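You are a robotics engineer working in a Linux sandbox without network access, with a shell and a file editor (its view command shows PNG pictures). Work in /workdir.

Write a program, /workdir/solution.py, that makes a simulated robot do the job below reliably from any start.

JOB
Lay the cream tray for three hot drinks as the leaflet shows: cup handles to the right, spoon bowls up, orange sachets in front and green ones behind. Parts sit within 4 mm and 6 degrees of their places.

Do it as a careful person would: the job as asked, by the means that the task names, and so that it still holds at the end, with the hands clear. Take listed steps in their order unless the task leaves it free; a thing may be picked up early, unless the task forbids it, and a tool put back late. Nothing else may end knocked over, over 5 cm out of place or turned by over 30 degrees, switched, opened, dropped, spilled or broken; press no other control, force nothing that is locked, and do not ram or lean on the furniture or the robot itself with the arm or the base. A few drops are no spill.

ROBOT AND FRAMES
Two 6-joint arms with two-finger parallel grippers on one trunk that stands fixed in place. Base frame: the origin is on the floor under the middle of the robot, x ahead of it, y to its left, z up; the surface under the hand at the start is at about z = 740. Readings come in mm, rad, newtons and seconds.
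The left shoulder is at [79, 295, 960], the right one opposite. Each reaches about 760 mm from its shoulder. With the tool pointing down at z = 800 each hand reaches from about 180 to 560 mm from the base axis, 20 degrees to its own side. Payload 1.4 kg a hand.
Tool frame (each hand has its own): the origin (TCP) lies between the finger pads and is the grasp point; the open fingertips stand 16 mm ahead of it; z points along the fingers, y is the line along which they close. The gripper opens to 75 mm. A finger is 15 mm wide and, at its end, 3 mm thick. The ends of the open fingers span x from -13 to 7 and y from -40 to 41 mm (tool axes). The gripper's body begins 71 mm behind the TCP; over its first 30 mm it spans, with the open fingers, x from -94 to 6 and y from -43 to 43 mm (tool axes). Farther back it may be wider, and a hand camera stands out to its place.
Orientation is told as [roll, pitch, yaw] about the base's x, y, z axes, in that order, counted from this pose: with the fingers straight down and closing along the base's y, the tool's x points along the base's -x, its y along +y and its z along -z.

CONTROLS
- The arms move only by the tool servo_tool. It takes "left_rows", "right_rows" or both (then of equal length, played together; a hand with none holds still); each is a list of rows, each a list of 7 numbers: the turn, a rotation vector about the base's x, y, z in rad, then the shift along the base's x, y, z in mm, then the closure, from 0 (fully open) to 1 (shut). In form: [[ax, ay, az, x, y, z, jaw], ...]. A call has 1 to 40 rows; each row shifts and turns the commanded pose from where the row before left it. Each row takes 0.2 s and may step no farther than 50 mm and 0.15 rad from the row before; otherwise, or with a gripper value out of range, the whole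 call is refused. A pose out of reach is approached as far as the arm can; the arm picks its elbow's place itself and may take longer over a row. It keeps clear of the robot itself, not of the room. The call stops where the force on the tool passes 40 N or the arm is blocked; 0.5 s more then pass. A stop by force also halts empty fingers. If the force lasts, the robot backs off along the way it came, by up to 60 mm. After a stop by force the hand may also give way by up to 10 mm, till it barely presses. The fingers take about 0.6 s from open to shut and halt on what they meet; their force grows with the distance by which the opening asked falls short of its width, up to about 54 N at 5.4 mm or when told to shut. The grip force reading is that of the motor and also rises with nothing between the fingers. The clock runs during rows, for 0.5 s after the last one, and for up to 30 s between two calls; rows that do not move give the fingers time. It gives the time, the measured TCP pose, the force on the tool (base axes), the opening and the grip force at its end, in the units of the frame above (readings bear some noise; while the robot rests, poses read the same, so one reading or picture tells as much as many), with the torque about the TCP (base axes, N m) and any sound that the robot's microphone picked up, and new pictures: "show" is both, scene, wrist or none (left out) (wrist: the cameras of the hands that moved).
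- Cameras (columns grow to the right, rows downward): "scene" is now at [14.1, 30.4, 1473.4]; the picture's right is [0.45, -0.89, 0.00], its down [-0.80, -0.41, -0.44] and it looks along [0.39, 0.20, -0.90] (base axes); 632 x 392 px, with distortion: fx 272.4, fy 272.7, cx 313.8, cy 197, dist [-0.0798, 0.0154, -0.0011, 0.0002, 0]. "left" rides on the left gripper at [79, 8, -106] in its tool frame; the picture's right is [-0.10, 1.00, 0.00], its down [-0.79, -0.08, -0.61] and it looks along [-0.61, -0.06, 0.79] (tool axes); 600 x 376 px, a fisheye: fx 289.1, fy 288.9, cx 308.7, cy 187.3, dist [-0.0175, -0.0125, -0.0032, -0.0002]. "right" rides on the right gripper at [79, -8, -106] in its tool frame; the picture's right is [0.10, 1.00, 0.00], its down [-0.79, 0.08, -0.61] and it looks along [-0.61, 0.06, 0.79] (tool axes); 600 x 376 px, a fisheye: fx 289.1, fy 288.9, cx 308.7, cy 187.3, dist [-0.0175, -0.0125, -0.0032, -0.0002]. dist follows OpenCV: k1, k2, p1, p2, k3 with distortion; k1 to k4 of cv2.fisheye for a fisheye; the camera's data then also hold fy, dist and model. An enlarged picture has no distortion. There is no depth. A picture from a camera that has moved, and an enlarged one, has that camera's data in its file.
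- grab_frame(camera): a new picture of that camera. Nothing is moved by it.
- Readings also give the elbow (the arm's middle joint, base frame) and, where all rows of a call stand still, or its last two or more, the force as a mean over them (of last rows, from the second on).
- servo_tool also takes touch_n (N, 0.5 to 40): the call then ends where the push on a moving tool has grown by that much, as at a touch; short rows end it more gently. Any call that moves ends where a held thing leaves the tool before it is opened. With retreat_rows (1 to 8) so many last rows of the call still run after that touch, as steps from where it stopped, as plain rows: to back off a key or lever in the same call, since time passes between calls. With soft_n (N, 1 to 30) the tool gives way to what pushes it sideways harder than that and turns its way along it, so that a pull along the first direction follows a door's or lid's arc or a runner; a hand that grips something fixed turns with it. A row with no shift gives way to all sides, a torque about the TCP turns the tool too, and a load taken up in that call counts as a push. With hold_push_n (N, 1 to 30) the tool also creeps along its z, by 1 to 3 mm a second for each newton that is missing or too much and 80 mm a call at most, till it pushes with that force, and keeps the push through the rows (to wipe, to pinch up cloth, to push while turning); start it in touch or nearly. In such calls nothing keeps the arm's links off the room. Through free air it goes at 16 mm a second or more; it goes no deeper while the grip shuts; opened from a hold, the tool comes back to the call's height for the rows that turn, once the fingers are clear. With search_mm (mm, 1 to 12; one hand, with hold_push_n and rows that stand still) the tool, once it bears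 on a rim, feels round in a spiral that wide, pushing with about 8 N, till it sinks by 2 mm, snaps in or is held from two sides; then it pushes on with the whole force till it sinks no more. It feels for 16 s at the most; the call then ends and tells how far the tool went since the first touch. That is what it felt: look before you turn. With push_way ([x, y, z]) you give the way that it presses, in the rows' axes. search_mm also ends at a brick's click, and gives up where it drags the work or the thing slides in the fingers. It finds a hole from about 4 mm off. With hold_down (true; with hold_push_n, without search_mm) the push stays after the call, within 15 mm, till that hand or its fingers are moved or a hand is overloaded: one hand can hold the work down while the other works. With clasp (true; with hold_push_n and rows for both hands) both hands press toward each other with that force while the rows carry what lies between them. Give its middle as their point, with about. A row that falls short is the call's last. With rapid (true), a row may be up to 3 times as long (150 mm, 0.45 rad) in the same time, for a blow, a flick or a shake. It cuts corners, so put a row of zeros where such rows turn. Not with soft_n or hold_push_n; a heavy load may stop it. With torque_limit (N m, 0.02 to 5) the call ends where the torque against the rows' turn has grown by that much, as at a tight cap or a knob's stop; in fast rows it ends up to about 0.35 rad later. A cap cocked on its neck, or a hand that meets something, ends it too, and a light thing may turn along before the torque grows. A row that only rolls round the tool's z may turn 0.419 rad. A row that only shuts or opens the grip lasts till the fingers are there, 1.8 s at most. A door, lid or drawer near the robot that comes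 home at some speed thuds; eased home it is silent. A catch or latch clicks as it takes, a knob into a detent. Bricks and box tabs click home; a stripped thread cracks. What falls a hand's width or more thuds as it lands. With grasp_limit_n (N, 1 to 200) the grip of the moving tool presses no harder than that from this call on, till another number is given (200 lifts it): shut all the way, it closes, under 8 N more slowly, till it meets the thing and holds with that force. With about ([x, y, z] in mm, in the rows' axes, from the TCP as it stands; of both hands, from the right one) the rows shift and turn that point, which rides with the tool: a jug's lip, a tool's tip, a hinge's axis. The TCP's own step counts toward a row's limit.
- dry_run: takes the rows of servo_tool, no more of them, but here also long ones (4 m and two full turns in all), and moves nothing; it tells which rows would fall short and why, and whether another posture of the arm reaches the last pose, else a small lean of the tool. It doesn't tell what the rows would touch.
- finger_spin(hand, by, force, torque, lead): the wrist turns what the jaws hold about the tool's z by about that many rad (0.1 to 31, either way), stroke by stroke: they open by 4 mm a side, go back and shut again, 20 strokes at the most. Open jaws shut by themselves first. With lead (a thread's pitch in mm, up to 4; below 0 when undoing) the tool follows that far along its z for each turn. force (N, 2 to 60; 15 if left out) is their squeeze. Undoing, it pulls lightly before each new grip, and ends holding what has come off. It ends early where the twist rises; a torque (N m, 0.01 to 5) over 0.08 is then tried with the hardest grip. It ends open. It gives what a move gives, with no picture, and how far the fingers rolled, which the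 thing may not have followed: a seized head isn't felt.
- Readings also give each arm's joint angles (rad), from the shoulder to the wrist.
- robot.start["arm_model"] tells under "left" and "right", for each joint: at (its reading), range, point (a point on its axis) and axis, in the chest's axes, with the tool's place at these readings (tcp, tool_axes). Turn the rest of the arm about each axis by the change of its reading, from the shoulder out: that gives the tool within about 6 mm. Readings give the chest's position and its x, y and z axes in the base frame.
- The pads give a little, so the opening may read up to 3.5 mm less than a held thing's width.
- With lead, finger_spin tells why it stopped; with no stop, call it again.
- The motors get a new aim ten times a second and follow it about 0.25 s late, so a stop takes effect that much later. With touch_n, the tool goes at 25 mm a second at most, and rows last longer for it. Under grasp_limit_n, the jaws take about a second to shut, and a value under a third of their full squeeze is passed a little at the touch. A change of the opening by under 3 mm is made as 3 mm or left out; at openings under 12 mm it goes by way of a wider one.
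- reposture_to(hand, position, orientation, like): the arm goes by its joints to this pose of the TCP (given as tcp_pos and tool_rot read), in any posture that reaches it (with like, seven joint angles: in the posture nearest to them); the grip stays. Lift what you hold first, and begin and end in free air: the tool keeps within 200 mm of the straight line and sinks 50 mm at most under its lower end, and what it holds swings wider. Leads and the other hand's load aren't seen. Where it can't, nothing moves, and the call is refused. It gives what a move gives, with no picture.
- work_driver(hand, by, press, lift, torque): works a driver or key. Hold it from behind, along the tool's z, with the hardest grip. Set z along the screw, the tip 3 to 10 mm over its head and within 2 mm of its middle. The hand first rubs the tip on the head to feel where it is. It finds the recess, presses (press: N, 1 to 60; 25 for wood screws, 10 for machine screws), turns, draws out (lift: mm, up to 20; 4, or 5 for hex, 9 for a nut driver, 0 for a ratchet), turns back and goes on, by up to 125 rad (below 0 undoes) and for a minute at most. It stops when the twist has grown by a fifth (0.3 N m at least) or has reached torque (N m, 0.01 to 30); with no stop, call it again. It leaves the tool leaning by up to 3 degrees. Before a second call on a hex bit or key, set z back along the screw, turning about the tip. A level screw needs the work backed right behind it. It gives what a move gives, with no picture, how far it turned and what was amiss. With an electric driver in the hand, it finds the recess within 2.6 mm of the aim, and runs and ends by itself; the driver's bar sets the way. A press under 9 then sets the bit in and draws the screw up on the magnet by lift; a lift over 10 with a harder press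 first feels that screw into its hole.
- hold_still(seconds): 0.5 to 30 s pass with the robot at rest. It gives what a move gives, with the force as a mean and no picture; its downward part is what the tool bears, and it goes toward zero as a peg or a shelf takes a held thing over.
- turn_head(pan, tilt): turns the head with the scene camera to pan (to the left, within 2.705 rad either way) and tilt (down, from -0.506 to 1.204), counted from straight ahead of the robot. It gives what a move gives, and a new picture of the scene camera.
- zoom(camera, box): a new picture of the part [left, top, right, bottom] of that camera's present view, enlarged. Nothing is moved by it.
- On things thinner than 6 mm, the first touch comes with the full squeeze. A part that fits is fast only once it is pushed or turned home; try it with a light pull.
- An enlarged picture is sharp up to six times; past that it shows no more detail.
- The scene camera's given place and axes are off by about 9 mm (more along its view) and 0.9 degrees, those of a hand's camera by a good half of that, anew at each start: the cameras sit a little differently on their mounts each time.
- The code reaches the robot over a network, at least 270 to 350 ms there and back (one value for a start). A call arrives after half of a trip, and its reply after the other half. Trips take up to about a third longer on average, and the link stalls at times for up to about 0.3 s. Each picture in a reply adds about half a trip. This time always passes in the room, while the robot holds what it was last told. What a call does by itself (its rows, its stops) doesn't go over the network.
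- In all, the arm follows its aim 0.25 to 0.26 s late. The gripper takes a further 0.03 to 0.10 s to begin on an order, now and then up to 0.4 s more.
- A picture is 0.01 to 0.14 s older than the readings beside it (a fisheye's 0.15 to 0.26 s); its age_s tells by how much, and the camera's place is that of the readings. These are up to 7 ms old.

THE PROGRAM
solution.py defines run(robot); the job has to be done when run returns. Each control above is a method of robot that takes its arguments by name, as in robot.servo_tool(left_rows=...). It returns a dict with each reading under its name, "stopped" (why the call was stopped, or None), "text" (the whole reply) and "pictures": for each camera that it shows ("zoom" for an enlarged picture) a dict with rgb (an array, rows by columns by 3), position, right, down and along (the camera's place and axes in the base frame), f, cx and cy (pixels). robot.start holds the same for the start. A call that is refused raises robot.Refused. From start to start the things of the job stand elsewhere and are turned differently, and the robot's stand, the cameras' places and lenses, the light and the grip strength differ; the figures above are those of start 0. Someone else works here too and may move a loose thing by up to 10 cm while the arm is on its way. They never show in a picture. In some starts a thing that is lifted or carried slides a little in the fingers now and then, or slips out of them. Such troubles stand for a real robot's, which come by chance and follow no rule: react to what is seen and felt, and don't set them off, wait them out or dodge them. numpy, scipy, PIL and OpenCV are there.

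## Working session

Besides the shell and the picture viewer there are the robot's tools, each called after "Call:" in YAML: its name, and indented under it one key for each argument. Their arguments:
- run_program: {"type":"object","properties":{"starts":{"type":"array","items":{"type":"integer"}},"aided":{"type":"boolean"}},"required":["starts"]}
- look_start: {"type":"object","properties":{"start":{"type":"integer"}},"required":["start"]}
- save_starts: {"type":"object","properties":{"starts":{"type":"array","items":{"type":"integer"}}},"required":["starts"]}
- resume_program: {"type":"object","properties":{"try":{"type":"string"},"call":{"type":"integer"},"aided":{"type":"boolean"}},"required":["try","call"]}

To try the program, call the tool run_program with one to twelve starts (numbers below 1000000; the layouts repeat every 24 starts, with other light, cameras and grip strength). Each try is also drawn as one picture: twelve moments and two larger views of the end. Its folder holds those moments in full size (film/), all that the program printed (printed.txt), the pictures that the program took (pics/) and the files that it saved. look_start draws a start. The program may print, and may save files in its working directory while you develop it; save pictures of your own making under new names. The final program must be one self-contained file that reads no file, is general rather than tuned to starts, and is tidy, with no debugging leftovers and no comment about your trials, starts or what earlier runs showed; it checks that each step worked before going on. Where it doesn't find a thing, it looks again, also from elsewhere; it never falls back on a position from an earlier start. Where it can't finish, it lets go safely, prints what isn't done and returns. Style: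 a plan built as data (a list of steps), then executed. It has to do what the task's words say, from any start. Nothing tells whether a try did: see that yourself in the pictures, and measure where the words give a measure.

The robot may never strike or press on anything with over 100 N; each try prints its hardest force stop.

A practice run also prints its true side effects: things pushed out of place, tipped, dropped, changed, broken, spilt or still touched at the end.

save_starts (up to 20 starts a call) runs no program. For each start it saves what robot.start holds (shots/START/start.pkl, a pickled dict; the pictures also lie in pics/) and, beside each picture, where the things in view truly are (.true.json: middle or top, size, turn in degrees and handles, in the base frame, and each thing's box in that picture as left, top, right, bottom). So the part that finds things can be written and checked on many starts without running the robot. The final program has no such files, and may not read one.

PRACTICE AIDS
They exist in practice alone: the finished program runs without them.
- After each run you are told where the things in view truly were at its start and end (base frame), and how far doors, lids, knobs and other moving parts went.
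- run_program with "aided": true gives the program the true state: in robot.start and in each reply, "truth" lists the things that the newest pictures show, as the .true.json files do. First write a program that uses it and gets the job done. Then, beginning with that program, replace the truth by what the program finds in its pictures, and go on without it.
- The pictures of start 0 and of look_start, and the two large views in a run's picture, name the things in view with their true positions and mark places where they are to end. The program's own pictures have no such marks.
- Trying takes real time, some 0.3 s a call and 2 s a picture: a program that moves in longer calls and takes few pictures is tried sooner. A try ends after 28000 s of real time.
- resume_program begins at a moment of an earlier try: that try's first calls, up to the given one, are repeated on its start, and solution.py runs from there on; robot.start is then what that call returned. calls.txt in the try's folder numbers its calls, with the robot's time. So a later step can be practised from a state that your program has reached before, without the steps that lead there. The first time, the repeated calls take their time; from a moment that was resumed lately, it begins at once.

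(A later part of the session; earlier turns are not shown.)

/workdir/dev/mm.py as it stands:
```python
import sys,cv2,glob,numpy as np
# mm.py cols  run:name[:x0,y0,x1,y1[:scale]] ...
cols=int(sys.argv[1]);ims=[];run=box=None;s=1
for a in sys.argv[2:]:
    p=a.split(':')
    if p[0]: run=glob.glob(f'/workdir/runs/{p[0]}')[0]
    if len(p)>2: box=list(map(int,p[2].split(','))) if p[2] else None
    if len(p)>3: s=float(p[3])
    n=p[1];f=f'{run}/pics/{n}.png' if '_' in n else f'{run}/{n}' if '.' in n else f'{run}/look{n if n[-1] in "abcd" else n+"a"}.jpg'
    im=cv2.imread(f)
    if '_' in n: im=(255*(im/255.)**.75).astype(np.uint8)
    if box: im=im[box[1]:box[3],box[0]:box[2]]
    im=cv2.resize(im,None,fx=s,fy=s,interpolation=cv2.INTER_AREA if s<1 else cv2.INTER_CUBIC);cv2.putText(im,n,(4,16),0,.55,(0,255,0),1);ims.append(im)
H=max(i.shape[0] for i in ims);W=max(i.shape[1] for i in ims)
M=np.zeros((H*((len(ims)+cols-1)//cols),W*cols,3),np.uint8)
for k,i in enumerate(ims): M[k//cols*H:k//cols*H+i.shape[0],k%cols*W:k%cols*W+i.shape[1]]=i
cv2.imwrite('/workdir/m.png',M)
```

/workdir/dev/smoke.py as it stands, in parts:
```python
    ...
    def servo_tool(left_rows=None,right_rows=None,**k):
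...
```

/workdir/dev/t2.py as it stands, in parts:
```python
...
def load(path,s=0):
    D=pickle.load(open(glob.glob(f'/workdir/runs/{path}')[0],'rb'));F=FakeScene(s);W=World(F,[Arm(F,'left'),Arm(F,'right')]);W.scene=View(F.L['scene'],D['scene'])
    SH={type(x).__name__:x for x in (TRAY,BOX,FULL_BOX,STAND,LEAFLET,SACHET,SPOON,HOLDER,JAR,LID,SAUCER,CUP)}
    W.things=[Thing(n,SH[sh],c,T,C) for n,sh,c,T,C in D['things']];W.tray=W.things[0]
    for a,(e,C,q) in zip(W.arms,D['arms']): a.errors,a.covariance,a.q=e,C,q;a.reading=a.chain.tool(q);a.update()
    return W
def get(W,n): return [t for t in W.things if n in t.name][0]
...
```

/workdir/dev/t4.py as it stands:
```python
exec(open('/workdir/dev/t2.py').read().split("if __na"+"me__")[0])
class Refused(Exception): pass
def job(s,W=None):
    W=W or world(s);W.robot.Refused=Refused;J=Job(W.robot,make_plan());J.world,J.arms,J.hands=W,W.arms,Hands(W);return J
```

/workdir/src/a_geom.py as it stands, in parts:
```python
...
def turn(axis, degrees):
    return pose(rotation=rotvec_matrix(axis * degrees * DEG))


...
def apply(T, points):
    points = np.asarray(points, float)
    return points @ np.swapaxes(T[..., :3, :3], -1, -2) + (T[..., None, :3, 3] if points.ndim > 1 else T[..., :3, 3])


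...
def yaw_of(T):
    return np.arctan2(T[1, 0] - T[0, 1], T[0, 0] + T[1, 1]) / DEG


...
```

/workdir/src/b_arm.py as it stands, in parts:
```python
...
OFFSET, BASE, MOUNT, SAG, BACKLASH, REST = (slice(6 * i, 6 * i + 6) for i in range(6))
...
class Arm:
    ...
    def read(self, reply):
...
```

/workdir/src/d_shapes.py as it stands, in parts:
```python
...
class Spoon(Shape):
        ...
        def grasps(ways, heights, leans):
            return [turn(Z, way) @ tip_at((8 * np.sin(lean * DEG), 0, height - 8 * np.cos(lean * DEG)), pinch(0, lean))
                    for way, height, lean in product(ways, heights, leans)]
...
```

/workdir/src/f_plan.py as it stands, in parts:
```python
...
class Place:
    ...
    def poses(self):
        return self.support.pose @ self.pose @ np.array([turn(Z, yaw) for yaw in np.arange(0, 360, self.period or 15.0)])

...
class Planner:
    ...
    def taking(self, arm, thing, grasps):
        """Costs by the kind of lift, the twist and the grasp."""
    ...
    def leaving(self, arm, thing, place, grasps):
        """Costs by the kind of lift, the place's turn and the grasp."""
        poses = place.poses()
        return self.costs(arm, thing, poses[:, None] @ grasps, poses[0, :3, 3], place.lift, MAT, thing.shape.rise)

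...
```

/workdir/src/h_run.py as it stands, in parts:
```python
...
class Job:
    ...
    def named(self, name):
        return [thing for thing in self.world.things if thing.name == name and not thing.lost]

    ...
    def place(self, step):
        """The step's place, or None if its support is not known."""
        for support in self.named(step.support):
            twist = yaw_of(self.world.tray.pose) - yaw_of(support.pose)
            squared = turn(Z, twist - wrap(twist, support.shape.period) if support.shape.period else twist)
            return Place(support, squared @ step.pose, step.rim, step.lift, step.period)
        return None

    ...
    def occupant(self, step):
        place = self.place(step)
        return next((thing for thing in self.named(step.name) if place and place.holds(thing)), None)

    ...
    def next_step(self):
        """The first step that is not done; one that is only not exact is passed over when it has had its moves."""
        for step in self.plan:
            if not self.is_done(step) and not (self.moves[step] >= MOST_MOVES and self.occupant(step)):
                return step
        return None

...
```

View /workdir/m.png

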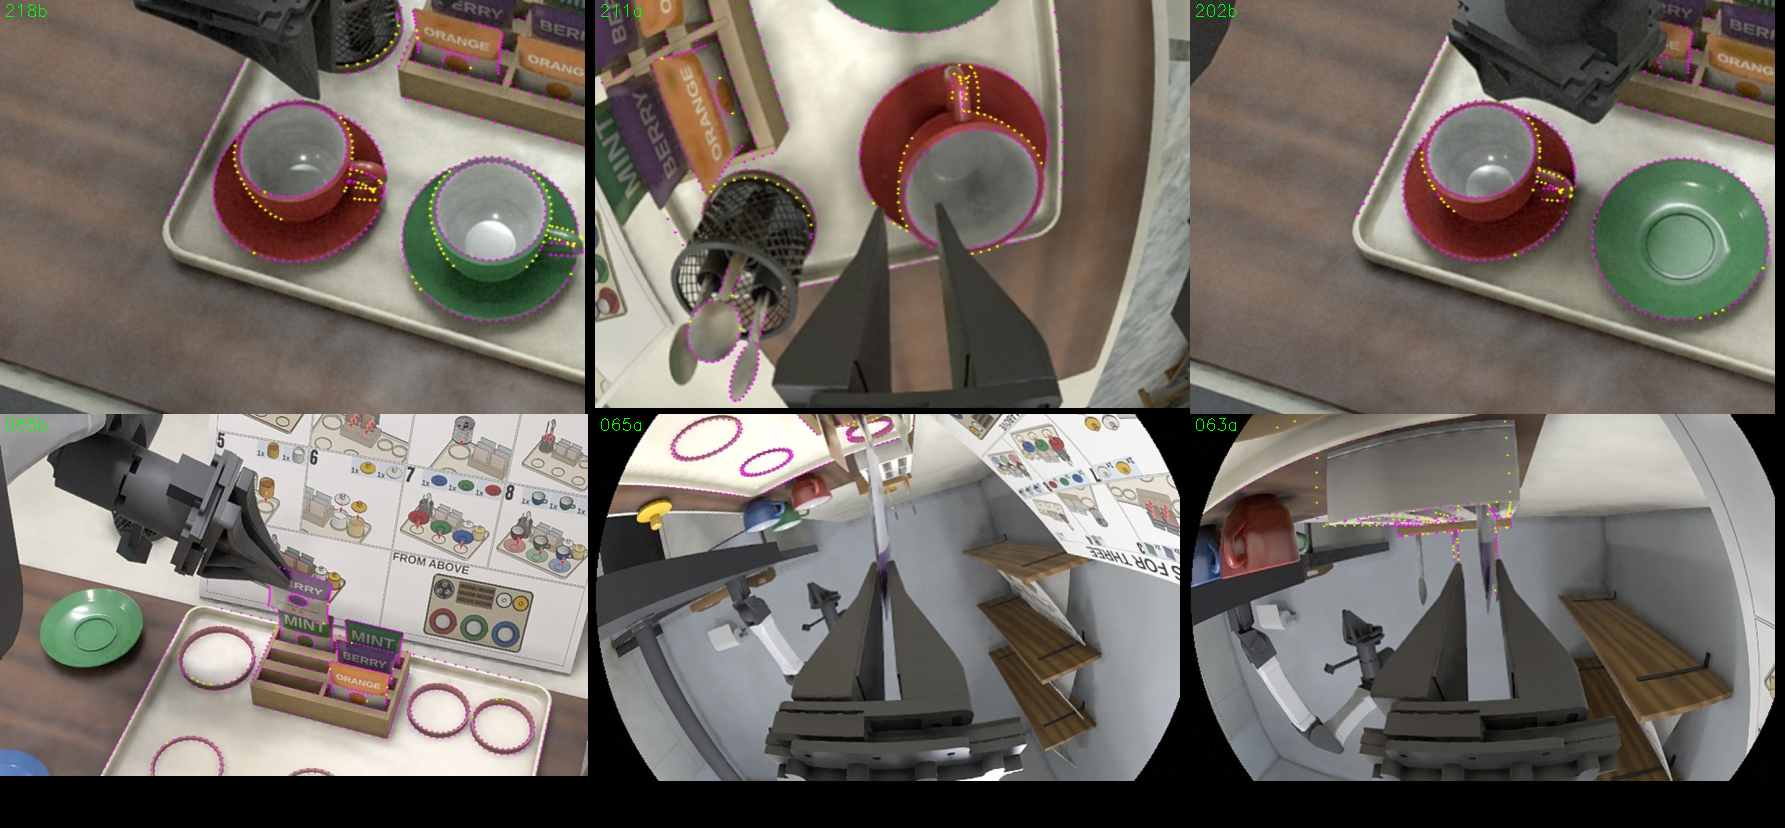

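```bash
cd /workdir; python3 dev/mm.py 2 024_start58:019a::0.8 :020a; sed -n '/TROUBLE/,/===== purple sachet 2/p' runs/024_start58/log.txt | cut -c1-200 | grep -v sighting | head -50; ls runs/024_start58/pics | sort -n | sed -n '95,125p' | grep left.json | while read f; do echo $f; cut -c1-150 runs/024_start58/pics/$f; echo; done
```

```text
TROUBLE Trouble('the left arm stopped: stopped in row 5 (left hand): the force on the tool passed its limit at 40 N (the readings are from after the stop); the commanded pose is now the measured one')
doubts psac 0.59/51 osac 0.53/51 gsac 0.34/32 gsac 0.38/33
MOVED green sachet 0.38
  sought at green sachet [ 521.4 -118.6  753.9] 0.0
  sought at green sachet [ 547.4 -188.9  753.9] 0.65
FOUND green sachet False [    0.0     0.0 -3000.0] 0.0 [ 547.6 -189.0  753.9]
doubts psac 0.05/32 psac 0.21/32
MOVED purple sachet 0.21
  sought at purple sachet [ 521.4 -118.6  753.9] 0.0
  sought at purple sachet [ 575.4 -119.3  753.9] 0.18
FOUND purple sachet False [    0.0     0.0 -3000.0] 0.0 [ 575.4 -120.2  753.9]
doubts osac 0.37/30 osac 0.24/32
MOVED orange sachet 0.24
  sought at orange sachet [ 575.4 -119.3  753.9] 0.0
  sought at orange sachet [ 574.4 -189.3  753.9] 0.29
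FOUND orange sachet False [    0.0     0.0 -3000.0] 0.0 [ 574.6 -189.8  754.0]
doubts
  sought at purple sachet [ 521.4 -118.6  753.9] 0.0
  sought at purple sachet [ 575.4 -119.3  753.9] 0.18
  sought at purple sachet [ 574.4 -189.3  753.9] 0.0
FOUND purple sachet False [    0.0     0.0 -3000.0] 0.0 [ 575.4 -120.2  753.9]
  sought at orange sachet [ 575.4 -119.3  753.9] 0.0
  sought at orange sachet [ 574.4 -189.3  753.9] 0.29
FOUND orange sachet False [    0.0     0.0 -3000.0] 0.0 [ 574.6 -189.8  754.0]
===== purple sachet 2 call 207 clock 448.4 cpu 94
TROUBLE Trouble('the left arm stopped: row 11 (row 11: joint 4, 6 at its end (1 is at the shoulder); short by 6.0 mm and 0.035 rad)') call 533 carry_out:2258 put:2035 descend:2014 step:353 follow:340 
doubts gcup 0.61/130 hhol 0.20/7
  put cost inf [inf inf]
TROUBLE again Trouble('the purple sachet cannot be put down with this grip') call 538 attempt:2273 put:1999
  put cost inf [inf inf]
TROUBLE again Trouble('the purple sachet cannot be put down with this grip') call 541 attempt:2273 put:1999
  put cost inf [inf inf]
TROUBLE again Trouble('the purple sachet cannot be put down with this grip') call 544 attempt:2273 put:1999
  put cost inf [inf inf]
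TROUBLE again Trouble('the purple sachet cannot be put down with this grip') call 547 attempt:2273 put:1999
  put cost inf [inf inf]
TROUBLE again Trouble('the purple sachet cannot be put down with this grip') call 550 attempt:2273 put:1999
  put cost inf [inf inf]
TROUBLE again Trouble('the purple sachet cannot be put down with this grip') call 553 attempt:2273 put:1999
  put cost inf [inf inf]
TROUBLE again Trouble('the purple sachet cannot be put down with this grip') call 556 attempt:2273 put:1999
  put cost inf [inf inf]
TROUBLE again Trouble('the purple sachet cannot be put down with this grip') call 559 attempt:2273 put:1999
  put cost inf [inf inf]
TROUBLE again Trouble('the purple sachet cannot be put down with this grip') call 562 attempt:2273 put:1999
  put cost inf [inf inf]
TROUBLE again Trouble('the purple sachet cannot be put down with this grip') call 565 attempt:2273 put:1999
TROUBLE final Trouble('the purple sachet cannot be put down') call 568 run:2317 work:2310 carry_out:2265 recover:2291
136_left.json
{"position": [571.7, 302.8, 905.7], "right": [0.9902, -0.0494, 0.1305], "down": [-0.1369, -0.1639, 0.9769], "along": [-0.0269, -0.9853, -0.169], "f": 

142_left.json
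{"position": [518.4, -46.1, 887.1], "right": [0.9917, -0.0007, 0.1288], "down": [-0.1282, 0.0936, 0.9874], "along": [-0.0127, -0.9957, 0.0928], "f": 2

145_left.json
{"position": [509.6, -41.5, 849.7], "right": [0.9974, -0.0435, 0.0576], "down": [-0.0553, 0.0509, 0.9971], "along": [-0.0464, -0.9977, 0.0484], "f": 2
```

View /workdir/m.png

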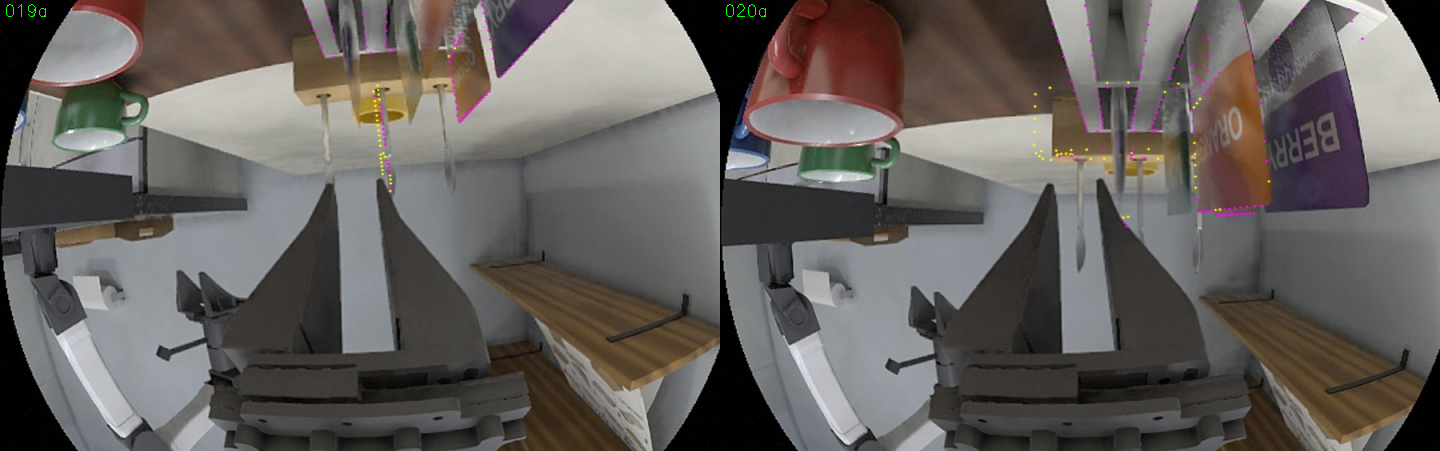

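```bash
cd /workdir; sed -n 110,117p runs/024_start58/calls.txt; cat > solution.py <<'EOF'
import numpy as np
def run(robot):
    s = robot.start
    print(s["left_tcp_pos"], s["left_tool_rot"], s["left_joint angles"])
    print([(j["range"]) for j in s["arm_model"]["left"]["joints"]] if "arm_model" in s else "")
    jaw = 1 - 17 / 75
    for k in range(4):
        r = robot.servo_tool(left_rows=[[0, 0, 0, 3, -2.5, -3, jaw], [0, 0, 0, 0, 0, 0, jaw]])
        print(r["left_tcp_pos"], r["left_tool_rot"], r["left_joint angles"], r["left_wrist_force"], r["stopped"], {k: v for k, v in r.items() if isinstance(v, str) and k != "text"})
    print(r["text"])
EOF
```

```text
110 231.8 s zoom
111 232.3 s zoom
112 243.2 s servo_tool
113 244.3 s servo_tool
114 247.2 s servo_tool
115 248.9 s servo_tool
116 251.1 s servo_tool
117 252.2 s servo_tool
```

Call:
resume_program:
  try: "024_start58"
  call: 113

```text
start 58: the program crashed; ended at 245 s after 0 calls; force stops 0; side effects: none; picture: runs/025_start58/film.png
truly, at the start (base frame, mm): cream guest tray middle [470.0, 170.0, 768.0], turned -90.0 degrees; red saucer middle [428.0, 638.0, 757.0], turned 84.0 degrees; red cup middle [416.0, -95.0, 775.0], turned 60.0 degrees; green saucer middle [535.0, 460.0, 759.0], turned -90.0 degrees; green cup middle [316.0, -218.0, 775.0], turned -15.0 degrees; blue saucer middle [315.0, 455.0, 759.0], turned -90.0 degrees; blue cup middle [317.0, -100.0, 775.0], turned 10.0 degrees; small mesh holder middle [721.0, 485.0, 776.0], turned -98.0 degrees; little spoon middle [493.0, -262.0, 814.0], turned -90.0 degrees; little spoon middle [535.0, -262.0, 814.0], turned -90.0 degrees; little spoon middle [577.0, -262.0, 814.0], turned -90.0 degrees; green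 sachet middle [548.0, -177.0, 794.0], turned -90.0 degrees; green sachet middle [521.0, -107.0, 794.0], turned -90.0 degrees; purple sachet middle [575.0, -107.0, 794.0], turned -90.0 degrees; purple sachet middle [521.0, -177.0, 794.0], turned -90.0 degrees; orange sachet middle [575.0, -177.0, 794.0], turned -90.0 degrees
truly, at the end (base frame, mm): cream guest tray middle [470.0, 170.0, 768.0], turned -90.0 degrees; red saucer middle [428.0, 639.0, 757.0], turned 84.0 degrees; red cup middle [416.0, -95.0, 775.0], turned 60.0 degrees; green saucer middle [535.0, 460.0, 759.0], turned -90.0 degrees; green cup middle [316.0, -218.0, 775.0], turned -15.0 degrees; blue saucer middle [315.0, 455.0, 759.0], turned -90.0 degrees; blue cup middle [317.0, -100.0, 775.0], turned 10.0 degrees; small mesh holder middle [721.0, 485.0, 776.0], turned -98.0 degrees; little spoon middle [493.0, -262.0, 814.0], turned -90.0 degrees; little spoon middle [535.0, -262.0, 814.0], turned -90.0 degrees; little spoon middle [577.0, -262.0, 814.0], turned -90.0 degrees; green sachet middle [547.0, -178.0, 794.0], turned -91.0 degrees; green sachet middle [568.0, 155.0, 795.0], turned -90.0 degrees; purple sachet middle [574.0, -109.0, 794.0], turned -91.0 degrees; purple sachet middle [520.0, -178.0, 794.0], turned -91.0 degrees; orange sachet middle [574.0, -179.0, 794.0], turned -91.0 degrees
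[517.3, -178.9, 897.4] [0.087, -1.007, -1.593] [0.682, 1.218, 0.0, 0.504, 0.585, 0.913, -0.562]
Traceback (most recent call last):
  File "solution.py", line 5, in run
    print([(j["range"]) for j in s["arm_model"]["left"]["joints"]] if "arm_model" in s else "")
                                 ~~~~~~~~~~~~~~~~~~~~~~^^^^^^^^^^
KeyError: 'joints'
```

```bash
cd /workdir; sed -i '/arm_model/d' solution.py; python3 -c "
import pickle;s=pickle.load(open('shots/0/start.pkl','rb'));m=s['arm_model']['left'];print({k:(v['range'] if isinstance(v,dict) and 'range' in v else '') for k,v in m.items()} if isinstance(m,dict) else m)
print(str(m)[:1200])"
```

```text
{'at': '', 'range': '', 'point': '', 'axis': '', 'slides': '', 'tcp': '', 'tool_axes': ''}
{'at': [0.23387, 0.16563, 0.0, 1.68599, 1.28317, 1.57725, 0.22497], 'range': [[-2.58309, 3.01942], [-1.53589, 2.05949], [0.0, 0.0], [0.03491, 3.05433], [-1.53589, 1.53589], [0.03491, 3.10669], [-2.05949, 2.05949]], 'point': [[60.0, 300.0, -40.9], [79.4, 295.3, 0.0], [79.4, 295.3, 0.0], [121.8, 285.3, 260.4], [367.0, 226.9, 250.1], [405.9, 217.6, 176.4], [367.7, 226.9, 140.8]], 'axis': [[0.0, 0.0, -1.0], [0.2317, 0.9728, 0.0], [0.0, 0.0, 0.0], [0.2317, 0.9728, 0.0], [0.2317, 0.9728, 0.0], [0.9728, -0.2317, 0.0068], [-0.0082, -0.0047, 1.0]], 'slides': [False, False, False, False, False, False, False], 'tcp': [324.8, 227.9, 9.5], 'tool_axes': [[-0.9999, 0.0089, -0.0081], [0.0089, 1.0, 0.0048], [0.0082, 0.0047, -1.0]]}
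```

Call:
resume_program:
  try: "024_start58"
  call: 113

```text
start 58: the program ran to its end; ended at 251 s after 4 calls; force stops 3, the hardest at 40 N; side effects: dt sachet is still touched; picture: runs/026_start58/film.png
truly, at the start (base frame, mm): cream guest tray middle [470.0, 170.0, 768.0], turned -90.0 degrees; red saucer middle [428.0, 638.0, 757.0], turned 84.0 degrees; red cup middle [416.0, -95.0, 775.0], turned 60.0 degrees; green saucer middle [535.0, 460.0, 759.0], turned -90.0 degrees; green cup middle [316.0, -218.0, 775.0], turned -15.0 degrees; blue saucer middle [315.0, 455.0, 759.0], turned -90.0 degrees; blue cup middle [317.0, -100.0, 775.0], turned 10.0 degrees; small mesh holder middle [721.0, 485.0, 776.0], turned -98.0 degrees; little spoon middle [493.0, -262.0, 814.0], turned -90.0 degrees; little spoon middle [535.0, -262.0, 814.0], turned -90.0 degrees; little spoon middle [577.0, -262.0, 814.0], turned -90.0 degrees; green sachet middle [548.0, -177.0, 794.0], turned -90.0 degrees; green sachet middle [521.0, -107.0, 794.0], turned -90.0 degrees; purple sachet middle [575.0, -107.0, 794.0], turned -90.0 degrees; purple sachet middle [521.0, -177.0, 794.0], turned -90.0 degrees; orange sachet middle [575.0, -177.0, 794.0], turned -90.0 degrees
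truly, at the end (base frame, mm): cream guest tray middle [470.0, 170.0, 768.0], turned -90.0 degrees; red saucer middle [428.0, 639.0, 757.0], turned 84.0 degrees; red cup middle [416.0, -95.0, 775.0], turned 60.0 degrees; green saucer middle [535.0, 460.0, 759.0], turned -90.0 degrees; green cup middle [316.0, -218.0, 775.0], turned -15.0 degrees; blue saucer middle [315.0, 455.0, 759.0], turned -90.0 degrees; blue cup middle [317.0, -100.0, 775.0], turned 10.0 degrees; small mesh holder middle [721.0, 485.0, 776.0], turned -98.0 degrees; little spoon middle [493.0, -262.0, 814.0], turned -90.0 degrees; little spoon middle [535.0, -262.0, 814.0], turned -90.0 degrees; little spoon middle [577.0, -262.0, 814.0], turned -90.0 degrees; green sachet middle [533.0, -181.0, 794.0], turned -96.0 degrees; green sachet middle [568.0, 155.0, 795.0], turned -90.0 degrees; purple sachet middle [566.0, -114.0, 794.0], turned -95.0 degrees; purple sachet middle [503.0, -180.0, 794.0], turned -95.0 degrees; orange sachet middle [561.0, -183.0, 794.0], turned -96.0 degrees
r': '1, the hardest at 40 N', 'stopped in row 2 (left hand)': 'the force on the tool passed its limit at 40 N (the readings are from after the stop); the commanded pose is now the measured one'}
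[508.7, -174.9, 842.8] [-0.052, -0.964, -1.499] [0.681, 1.323, 0.0, 0.473, 0.604, 0.883, -0.569] [1.2, -1.2, -0.5] stopped in row 2 (left hand): the force on the tool passed its limit at 40 N (the readings are from after the stop); the commanded pose is now the measured one {'stopped': 'stopped in row 2 (left hand): the force on the tool passed its limit at 40 N (the readings are from after the stop); the commanded pose is now the measured one', 'stops so far': '2, the hardest at 40 N', 'stopped in row 2 (left hand)': 'the force on the tool passed its limit at 40 N (the readings are from after the stop); the commanded pose is now the measured one'}
[501.2, -173.8, 809.7] [-0.152, -0.993, -1.472] [0.667, 1.377, 0.0, 0.51, 0.545, 0.792, -0.585] [-0.8, 0.7, -0.3] stopped in row 2 (left hand): the force on the tool passed its limit at 40 N (the readings are from after the stop); the commanded pose is now the measured one {'stopped': 'stopped in row 2 (left hand): the force on the tool passed its limit at 40 N (the readings are from after the stop); the commanded pose is now the measured one', 'stops so far': '3, the hardest at 40 N', 'stopped in row 2 (left hand)': 'the force on the tool passed its limit at 40 N (the readings are from after the stop); the commanded pose is now the measured one'}
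clock: 250.5
left_tcp_pos: [501.2, -173.8, 809.7]
left_tool_rot: [-0.152, -0.993, -1.472]
left_wrist_force: [-0.8, 0.7, -0.3]
left_torque: [0.0, 0.0, 0.01]
left_grip_width: 17.4
left_finger_force: 0.2
left_joint angles: [0.667, 1.377, 0.0, 0.51, 0.545, 0.792, -0.585]
left_elbow: [279.1, 127.0, 1011.0]
right_tcp_pos: [166.7, -574.1, 978.7]
right_tool_rot: [-0.002, -0.005, -1.192]
right_wrist_force: [0.4, 0.3, 0.9]
right_torque: [0.01, 0.01, -0.04]
right_grip_width: 75.0
right_finger_force: 0.0
right_joint angles: [-1.197, 0.248, 0.0, 1.55, 1.339, 1.573, -0.007]
right_elbow: [90.7, -379.0, 1216.1]
left joints allow a turn about the tool's z of: [1.396, -0.175]
chest position: [0.1, -0.2, 959.9]
chest axes: [[1.0, 0.0, 0.0], [0.0, 1.0, 0.0], [0.0, 0.0, 1.0]]
head pan, tilt: [0.3, 1.002]
stops so far: 3, the hardest at 40 N
stopped in row 2 (left hand): the force on the tool passed its limit at 40 N (the readings are from after the stop); the commanded pose is now the measured one
```

```bash
cd /workdir; head -5 runs/026_start58/printed.txt | cut -c1-260; cat runs/026_start58/calls.txt | tail -5
```

```text
[517.3, -178.9, 897.4] [0.087, -1.007, -1.593] [0.682, 1.218, 0.0, 0.504, 0.585, 0.913, -0.562]
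[515.7, -176.9, 881.6] [0.04, -0.986, -1.553] [0.682, 1.255, 0.0, 0.478, 0.607, 0.911, -0.564] [-15.3, 11.7, -3.1] None {}
[508.4, -177.4, 866.7] [-0.021, -0.987, -1.527] [0.682, 1.271, 0.0, 0.499, 0.6, 0.88, -0.565] [-3.1, 2.6, -0.1] stopped in row 2 (left hand): the force on the tool passed its limit at 40 N (the readings are from after the stop); the commanded pose is now the m
[508.7, -174.9, 842.8] [-0.052, -0.964, -1.499] [0.681, 1.323, 0.0, 0.473, 0.604, 0.883, -0.569] [1.2, -1.2, -0.5] stopped in row 2 (left hand): the force on the tool passed its limit at 40 N (the readings are from after the stop); the commanded pose is now th
[501.2, -173.8, 809.7] [-0.152, -0.993, -1.472] [0.667, 1.377, 0.0, 0.51, 0.545, 0.792, -0.585] [-0.8, 0.7, -0.3] stopped in row 2 (left hand): the force on the tool passed its limit at 40 N (the readings are from after the stop); the commanded pose is now the
113 244.3 s servo_tool
114 245.7 s servo_tool
115 247.0 s servo_tool
116 248.6 s servo_tool
117 250.5 s servo_tool
```

```bash
cd /workdir
python3 - <<'EOF'
import re
s=open('/workdir/dev/t2.py').read()
s=s.replace("    for a,(e,C,q) in zip(W.arms,D['arms'])","""    for t,k in sorted(zip(W.things,D.get('supports',[])),key=lambda e:e[1] or 0):
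        if k is not None: T=t.pose;t.support=W.things[k];t.pose=T
    W.whites={None:D['whites'][None]}
    for a,(e,C,q) in zip(W.arms,D['arms'])""")
open('/workdir/dev/t2.py','w').write(s)
EOF
cat > dev/t6.py <<'EOF'
exec(open('/workdir/dev/t4.py').read())
def gn(g):
    az=np.degrees(np.arctan2(-g[0,1],g[1,1]));T=turn(Z,-az)@g;l=np.degrees(np.arctan2(T[0,2],-T[2,2]));p=apply(g,7.5*Z);return f'({az:.0f},h{p[2]:.0f},y{p[1]:.0f},l{l:.0f})'
if __name__=='__main__':
  for s in sys.argv[1:]:
    J=job(0,load(f'024_start{s}/end.pkl'));P=J.hands.planner;st=J.next_step();pl=J.place(st)
    print(s,st.name,pl.poses()[0][:3,3],yaw_of(pl.poses()[0]))
    t=[t for t in J.named(st.name) if t not in [J.occupant(o) for o in J.plan]][0]
    for a in J.arms:
        print(' ',a.name,'offs',a.errors[OFFSET],'base',a.errors[BASE])
        c=P.leaving(a,t,pl,t.shape.grasps).min((0,1));print('   leave',[(gn(t.shape.grasps[k]),round(c[k],1)) for k in np.argsort(c)[:4]])
        c=P.taking(a,t,t.shape.grasps).min((0,1));print('   take',[(gn(t.shape.grasps[k]),round(c[k],1)) for k in np.argsort(c)[:4]])
EOF
python3 dev/t6.py 25 28 37 43
```

```text
25 spoon [548.86 328.58 756.6 ] -0.33781149621162976
  left offs [ 0.22  0.42 -0.8  -1.97  0.6   1.51] base [-18.56  -3.65   0.85  -0.07  -0.44  -0.09]
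   leave [('(90,h106,y0,l-90)', np.float64(inf)), ('(90,h106,y-0,l-80)', np.float64(inf)), ('(90,h106,y0,l-70)', np.float64(inf)), ('(90,h106,y0,l-60)', np.float64(inf))]
   take [('(-90,h106,y0,l70)', np.float64(6.6)), ('(90,h106,y0,l-90)', np.float64(inf)), ('(90,h106,y0,l-70)', np.float64(inf)), ('(90,h106,y-0,l-80)', np.float64(inf))]
  right offs [-0.23  0.31 -0.38 -0.59 -0.5  -1.04] base [-13.55  -3.5    1.62  -0.24  -0.43  -0.11]
   leave [('(90,h106,y0,l-90)', np.float64(inf)), ('(90,h106,y-0,l-80)', np.float64(inf)), ('(90,h106,y0,l-70)', np.float64(inf)), ('(90,h106,y0,l-60)', np.float64(inf))]
   take [('(-90,h106,y0,l0)', np.float64(0.0)), ('(-90,h106,y-0,l-10)', np.float64(0.1)), ('(90,h106,y-0,l10)', np.float64(0.1)), ('(90,h106,y0,l0)', np.float64(0.1))]
28 spoon [572.45 315.95 756.8 ] -3.2595327299447674
  left offs [ 0.71  0.84  0.13 -1.06  2.84  0.05] base [ 8.16 -1.19  2.03 -0.03 -1.07 -0.4 ]
   leave [('(90,h106,y0,l-90)', np.float64(inf)), ('(90,h106,y-0,l-80)', np.float64(inf)), ('(90,h106,y0,l-70)', np.float64(inf)), ('(90,h106,y0,l-60)', np.float64(inf))]
   take [('(90,h106,y0,l-90)', np.float64(inf)), ('(90,h106,y-0,l-80)', np.float64(inf)), ('(90,h106,y0,l-70)', np.float64(inf)), ('(90,h106,y0,l-60)', np.float64(inf))]
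  right offs [-0.63 -0.08 -0.06 -1.36 -2.13 -0.66] base [ 1.44  0.64  0.86 -0.22 -0.4  -0.41]
   leave [('(90,h106,y0,l-90)', np.float64(inf)), ('(90,h106,y-0,l-80)', np.float64(inf)), ('(90,h106,y0,l-70)', np.float64(inf)), ('(90,h106,y0,l-60)', np.float64(inf))]
   take [('(-90,h106,y0,l0)', np.float64(0.1)), ('(-90,h106,y-0,l-10)', np.float64(0.1)), ('(90,h106,y-0,l10)', np.float64(0.1)), ('(90,h106,y0,l0)', np.float64(0.3))]
37 spoon [554.43 275.76 756.6 ] 0.21311466222985426
  left offs [ 0.23  0.69 -1.89 -2.32  1.28 -1.34] base [-24.34   6.38  -1.74  -0.23  -0.5   -0.11]
   leave [('(90,h106,y0,l-90)', np.float64(inf)), ('(90,h106,y-0,l-80)', np.float64(inf)), ('(90,h106,y0,l-70)', np.float64(inf)), ('(90,h106,y0,l-60)', np.float64(inf))]
   take [('(90,h106,y0,l-90)', np.float64(inf)), ('(90,h106,y-0,l-80)', np.float64(inf)), ('(90,h106,y0,l-70)', np.float64(inf)), ('(90,h106,y0,l-60)', np.float64(inf))]
  right offs [ 0.28 -0.17  0.23  1.08  1.65 -1.99] base [-1.08 10.48 -0.68 -0.04 -0.74  0.18]
   leave [('(90,h106,y0,l-90)', np.float64(inf)), ('(90,h106,y-0,l-80)', np.float64(inf)), ('(90,h106,y0,l-70)', np.float64(inf)), ('(90,h106,y0,l-60)', np.float64(inf))]
   take [('(90,h106,y0,l0)', np.float64(0.0)), ('(-90,h106,y0,l0)', np.float64(0.0)), ('(-90,h106,y-0,l-10)', np.float64(0.1)), ('(90,h106,y-0,l10)', np.float64(0.1))]
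43 green sachet [563.9  301.99 753.6 ] 0.1511663404082316
  left offs [-0.09  0.51 -1.2  -2.   -0.79 -1.11] base [-15.39   6.13  -0.19  -0.03  -0.63   0.07]
   leave [('(90,h62,y-11,l0)', np.float64(5.4)), ('(90,h62,y1,l5)', np.float64(5.4)), ('(90,h63,y-10,l5)', np.float64(5.5)), ('(-90,h62,y-1,l10)', np.float64(5.5))]
   take [('(-90,h68,y12,l60)', np.float64(13.9)), ('(-90,h66,y5,l60)', np.float64(20.0)), ('(-90,h69,y11,l65)', np.float64(26.0)), ('(-90,h67,y4,l65)', np.float64(45.7))]
  right offs [ 0.75 -0.13 -0.14 -0.88  1.68 -3.7 ] base [-1.17  5.57  1.46 -0.18 -0.09  0.49]
   leave [('(90,h65,y-6,l-60)', np.float64(inf)), ('(90,h66,y-17,l-60)', np.float64(inf)), ('(90,h66,y5,l-60)', np.float64(inf)), ('(90,h68,y-24,l-60)', np.float64(inf))]
   take [('(90,h65,y-15,l25)', np.float64(2.6)), ('(90,h66,y-14,l30)', np.float64(2.8)), ('(90,h66,y-14,l35)', np.float64(3.5)), ('(90,h63,y-8,l25)', np.float64(3.8))]
```

```bash
cd /workdir; ls; ls dev dev/src 2>/dev/null; wc -l dev/src/*.py src/*.py 2>/dev/null; cat dev/build.sh
```

```text
__pycache__
dev
m.png
m0.png
m1.png
m2.png
m3.png
mont.py
old
pics
runs
shots
solution.py
src
start0
summ.py
dev:
S.pkl
all.sh
armfit.py
base0.py
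build.sh
cache
campos.pkl
crop.py
e.py
ed.py
fake.py
fingercal.py
kin0.py
lib.py
mm.py
pp.py
r_a.py
r_trk.py
shape.py
smoke.py
t.py
t1.py
t10.py
t11.py
t2.py
t3.py
t4.py
t5.py
t6.py
t7.py
t8.py
t9.py
tail.py
traycal.py
x_geo.py
x_leaf.py
x_sur.py
x_trk.py
x_tube.py
    92 src/a_geom.py
   286 src/b_arm.py
   254 src/c_view.py
   470 src/d_shapes.py
   454 src/e_world.py
   297 src/f_plan.py
   228 src/g_skills.py
   243 src/h_run.py
  2324 total
#!/bin/bash
# build.sh runfile 'python prelude'
cd /workdir; (cat src/*.py dev/tail.py; echo "$2"; cat dev/$1) > solution.py; python3 -m py_compile solution.py && python3 -m pyflakes solution.py 2>/dev/null | grep -v redefinition | head
```

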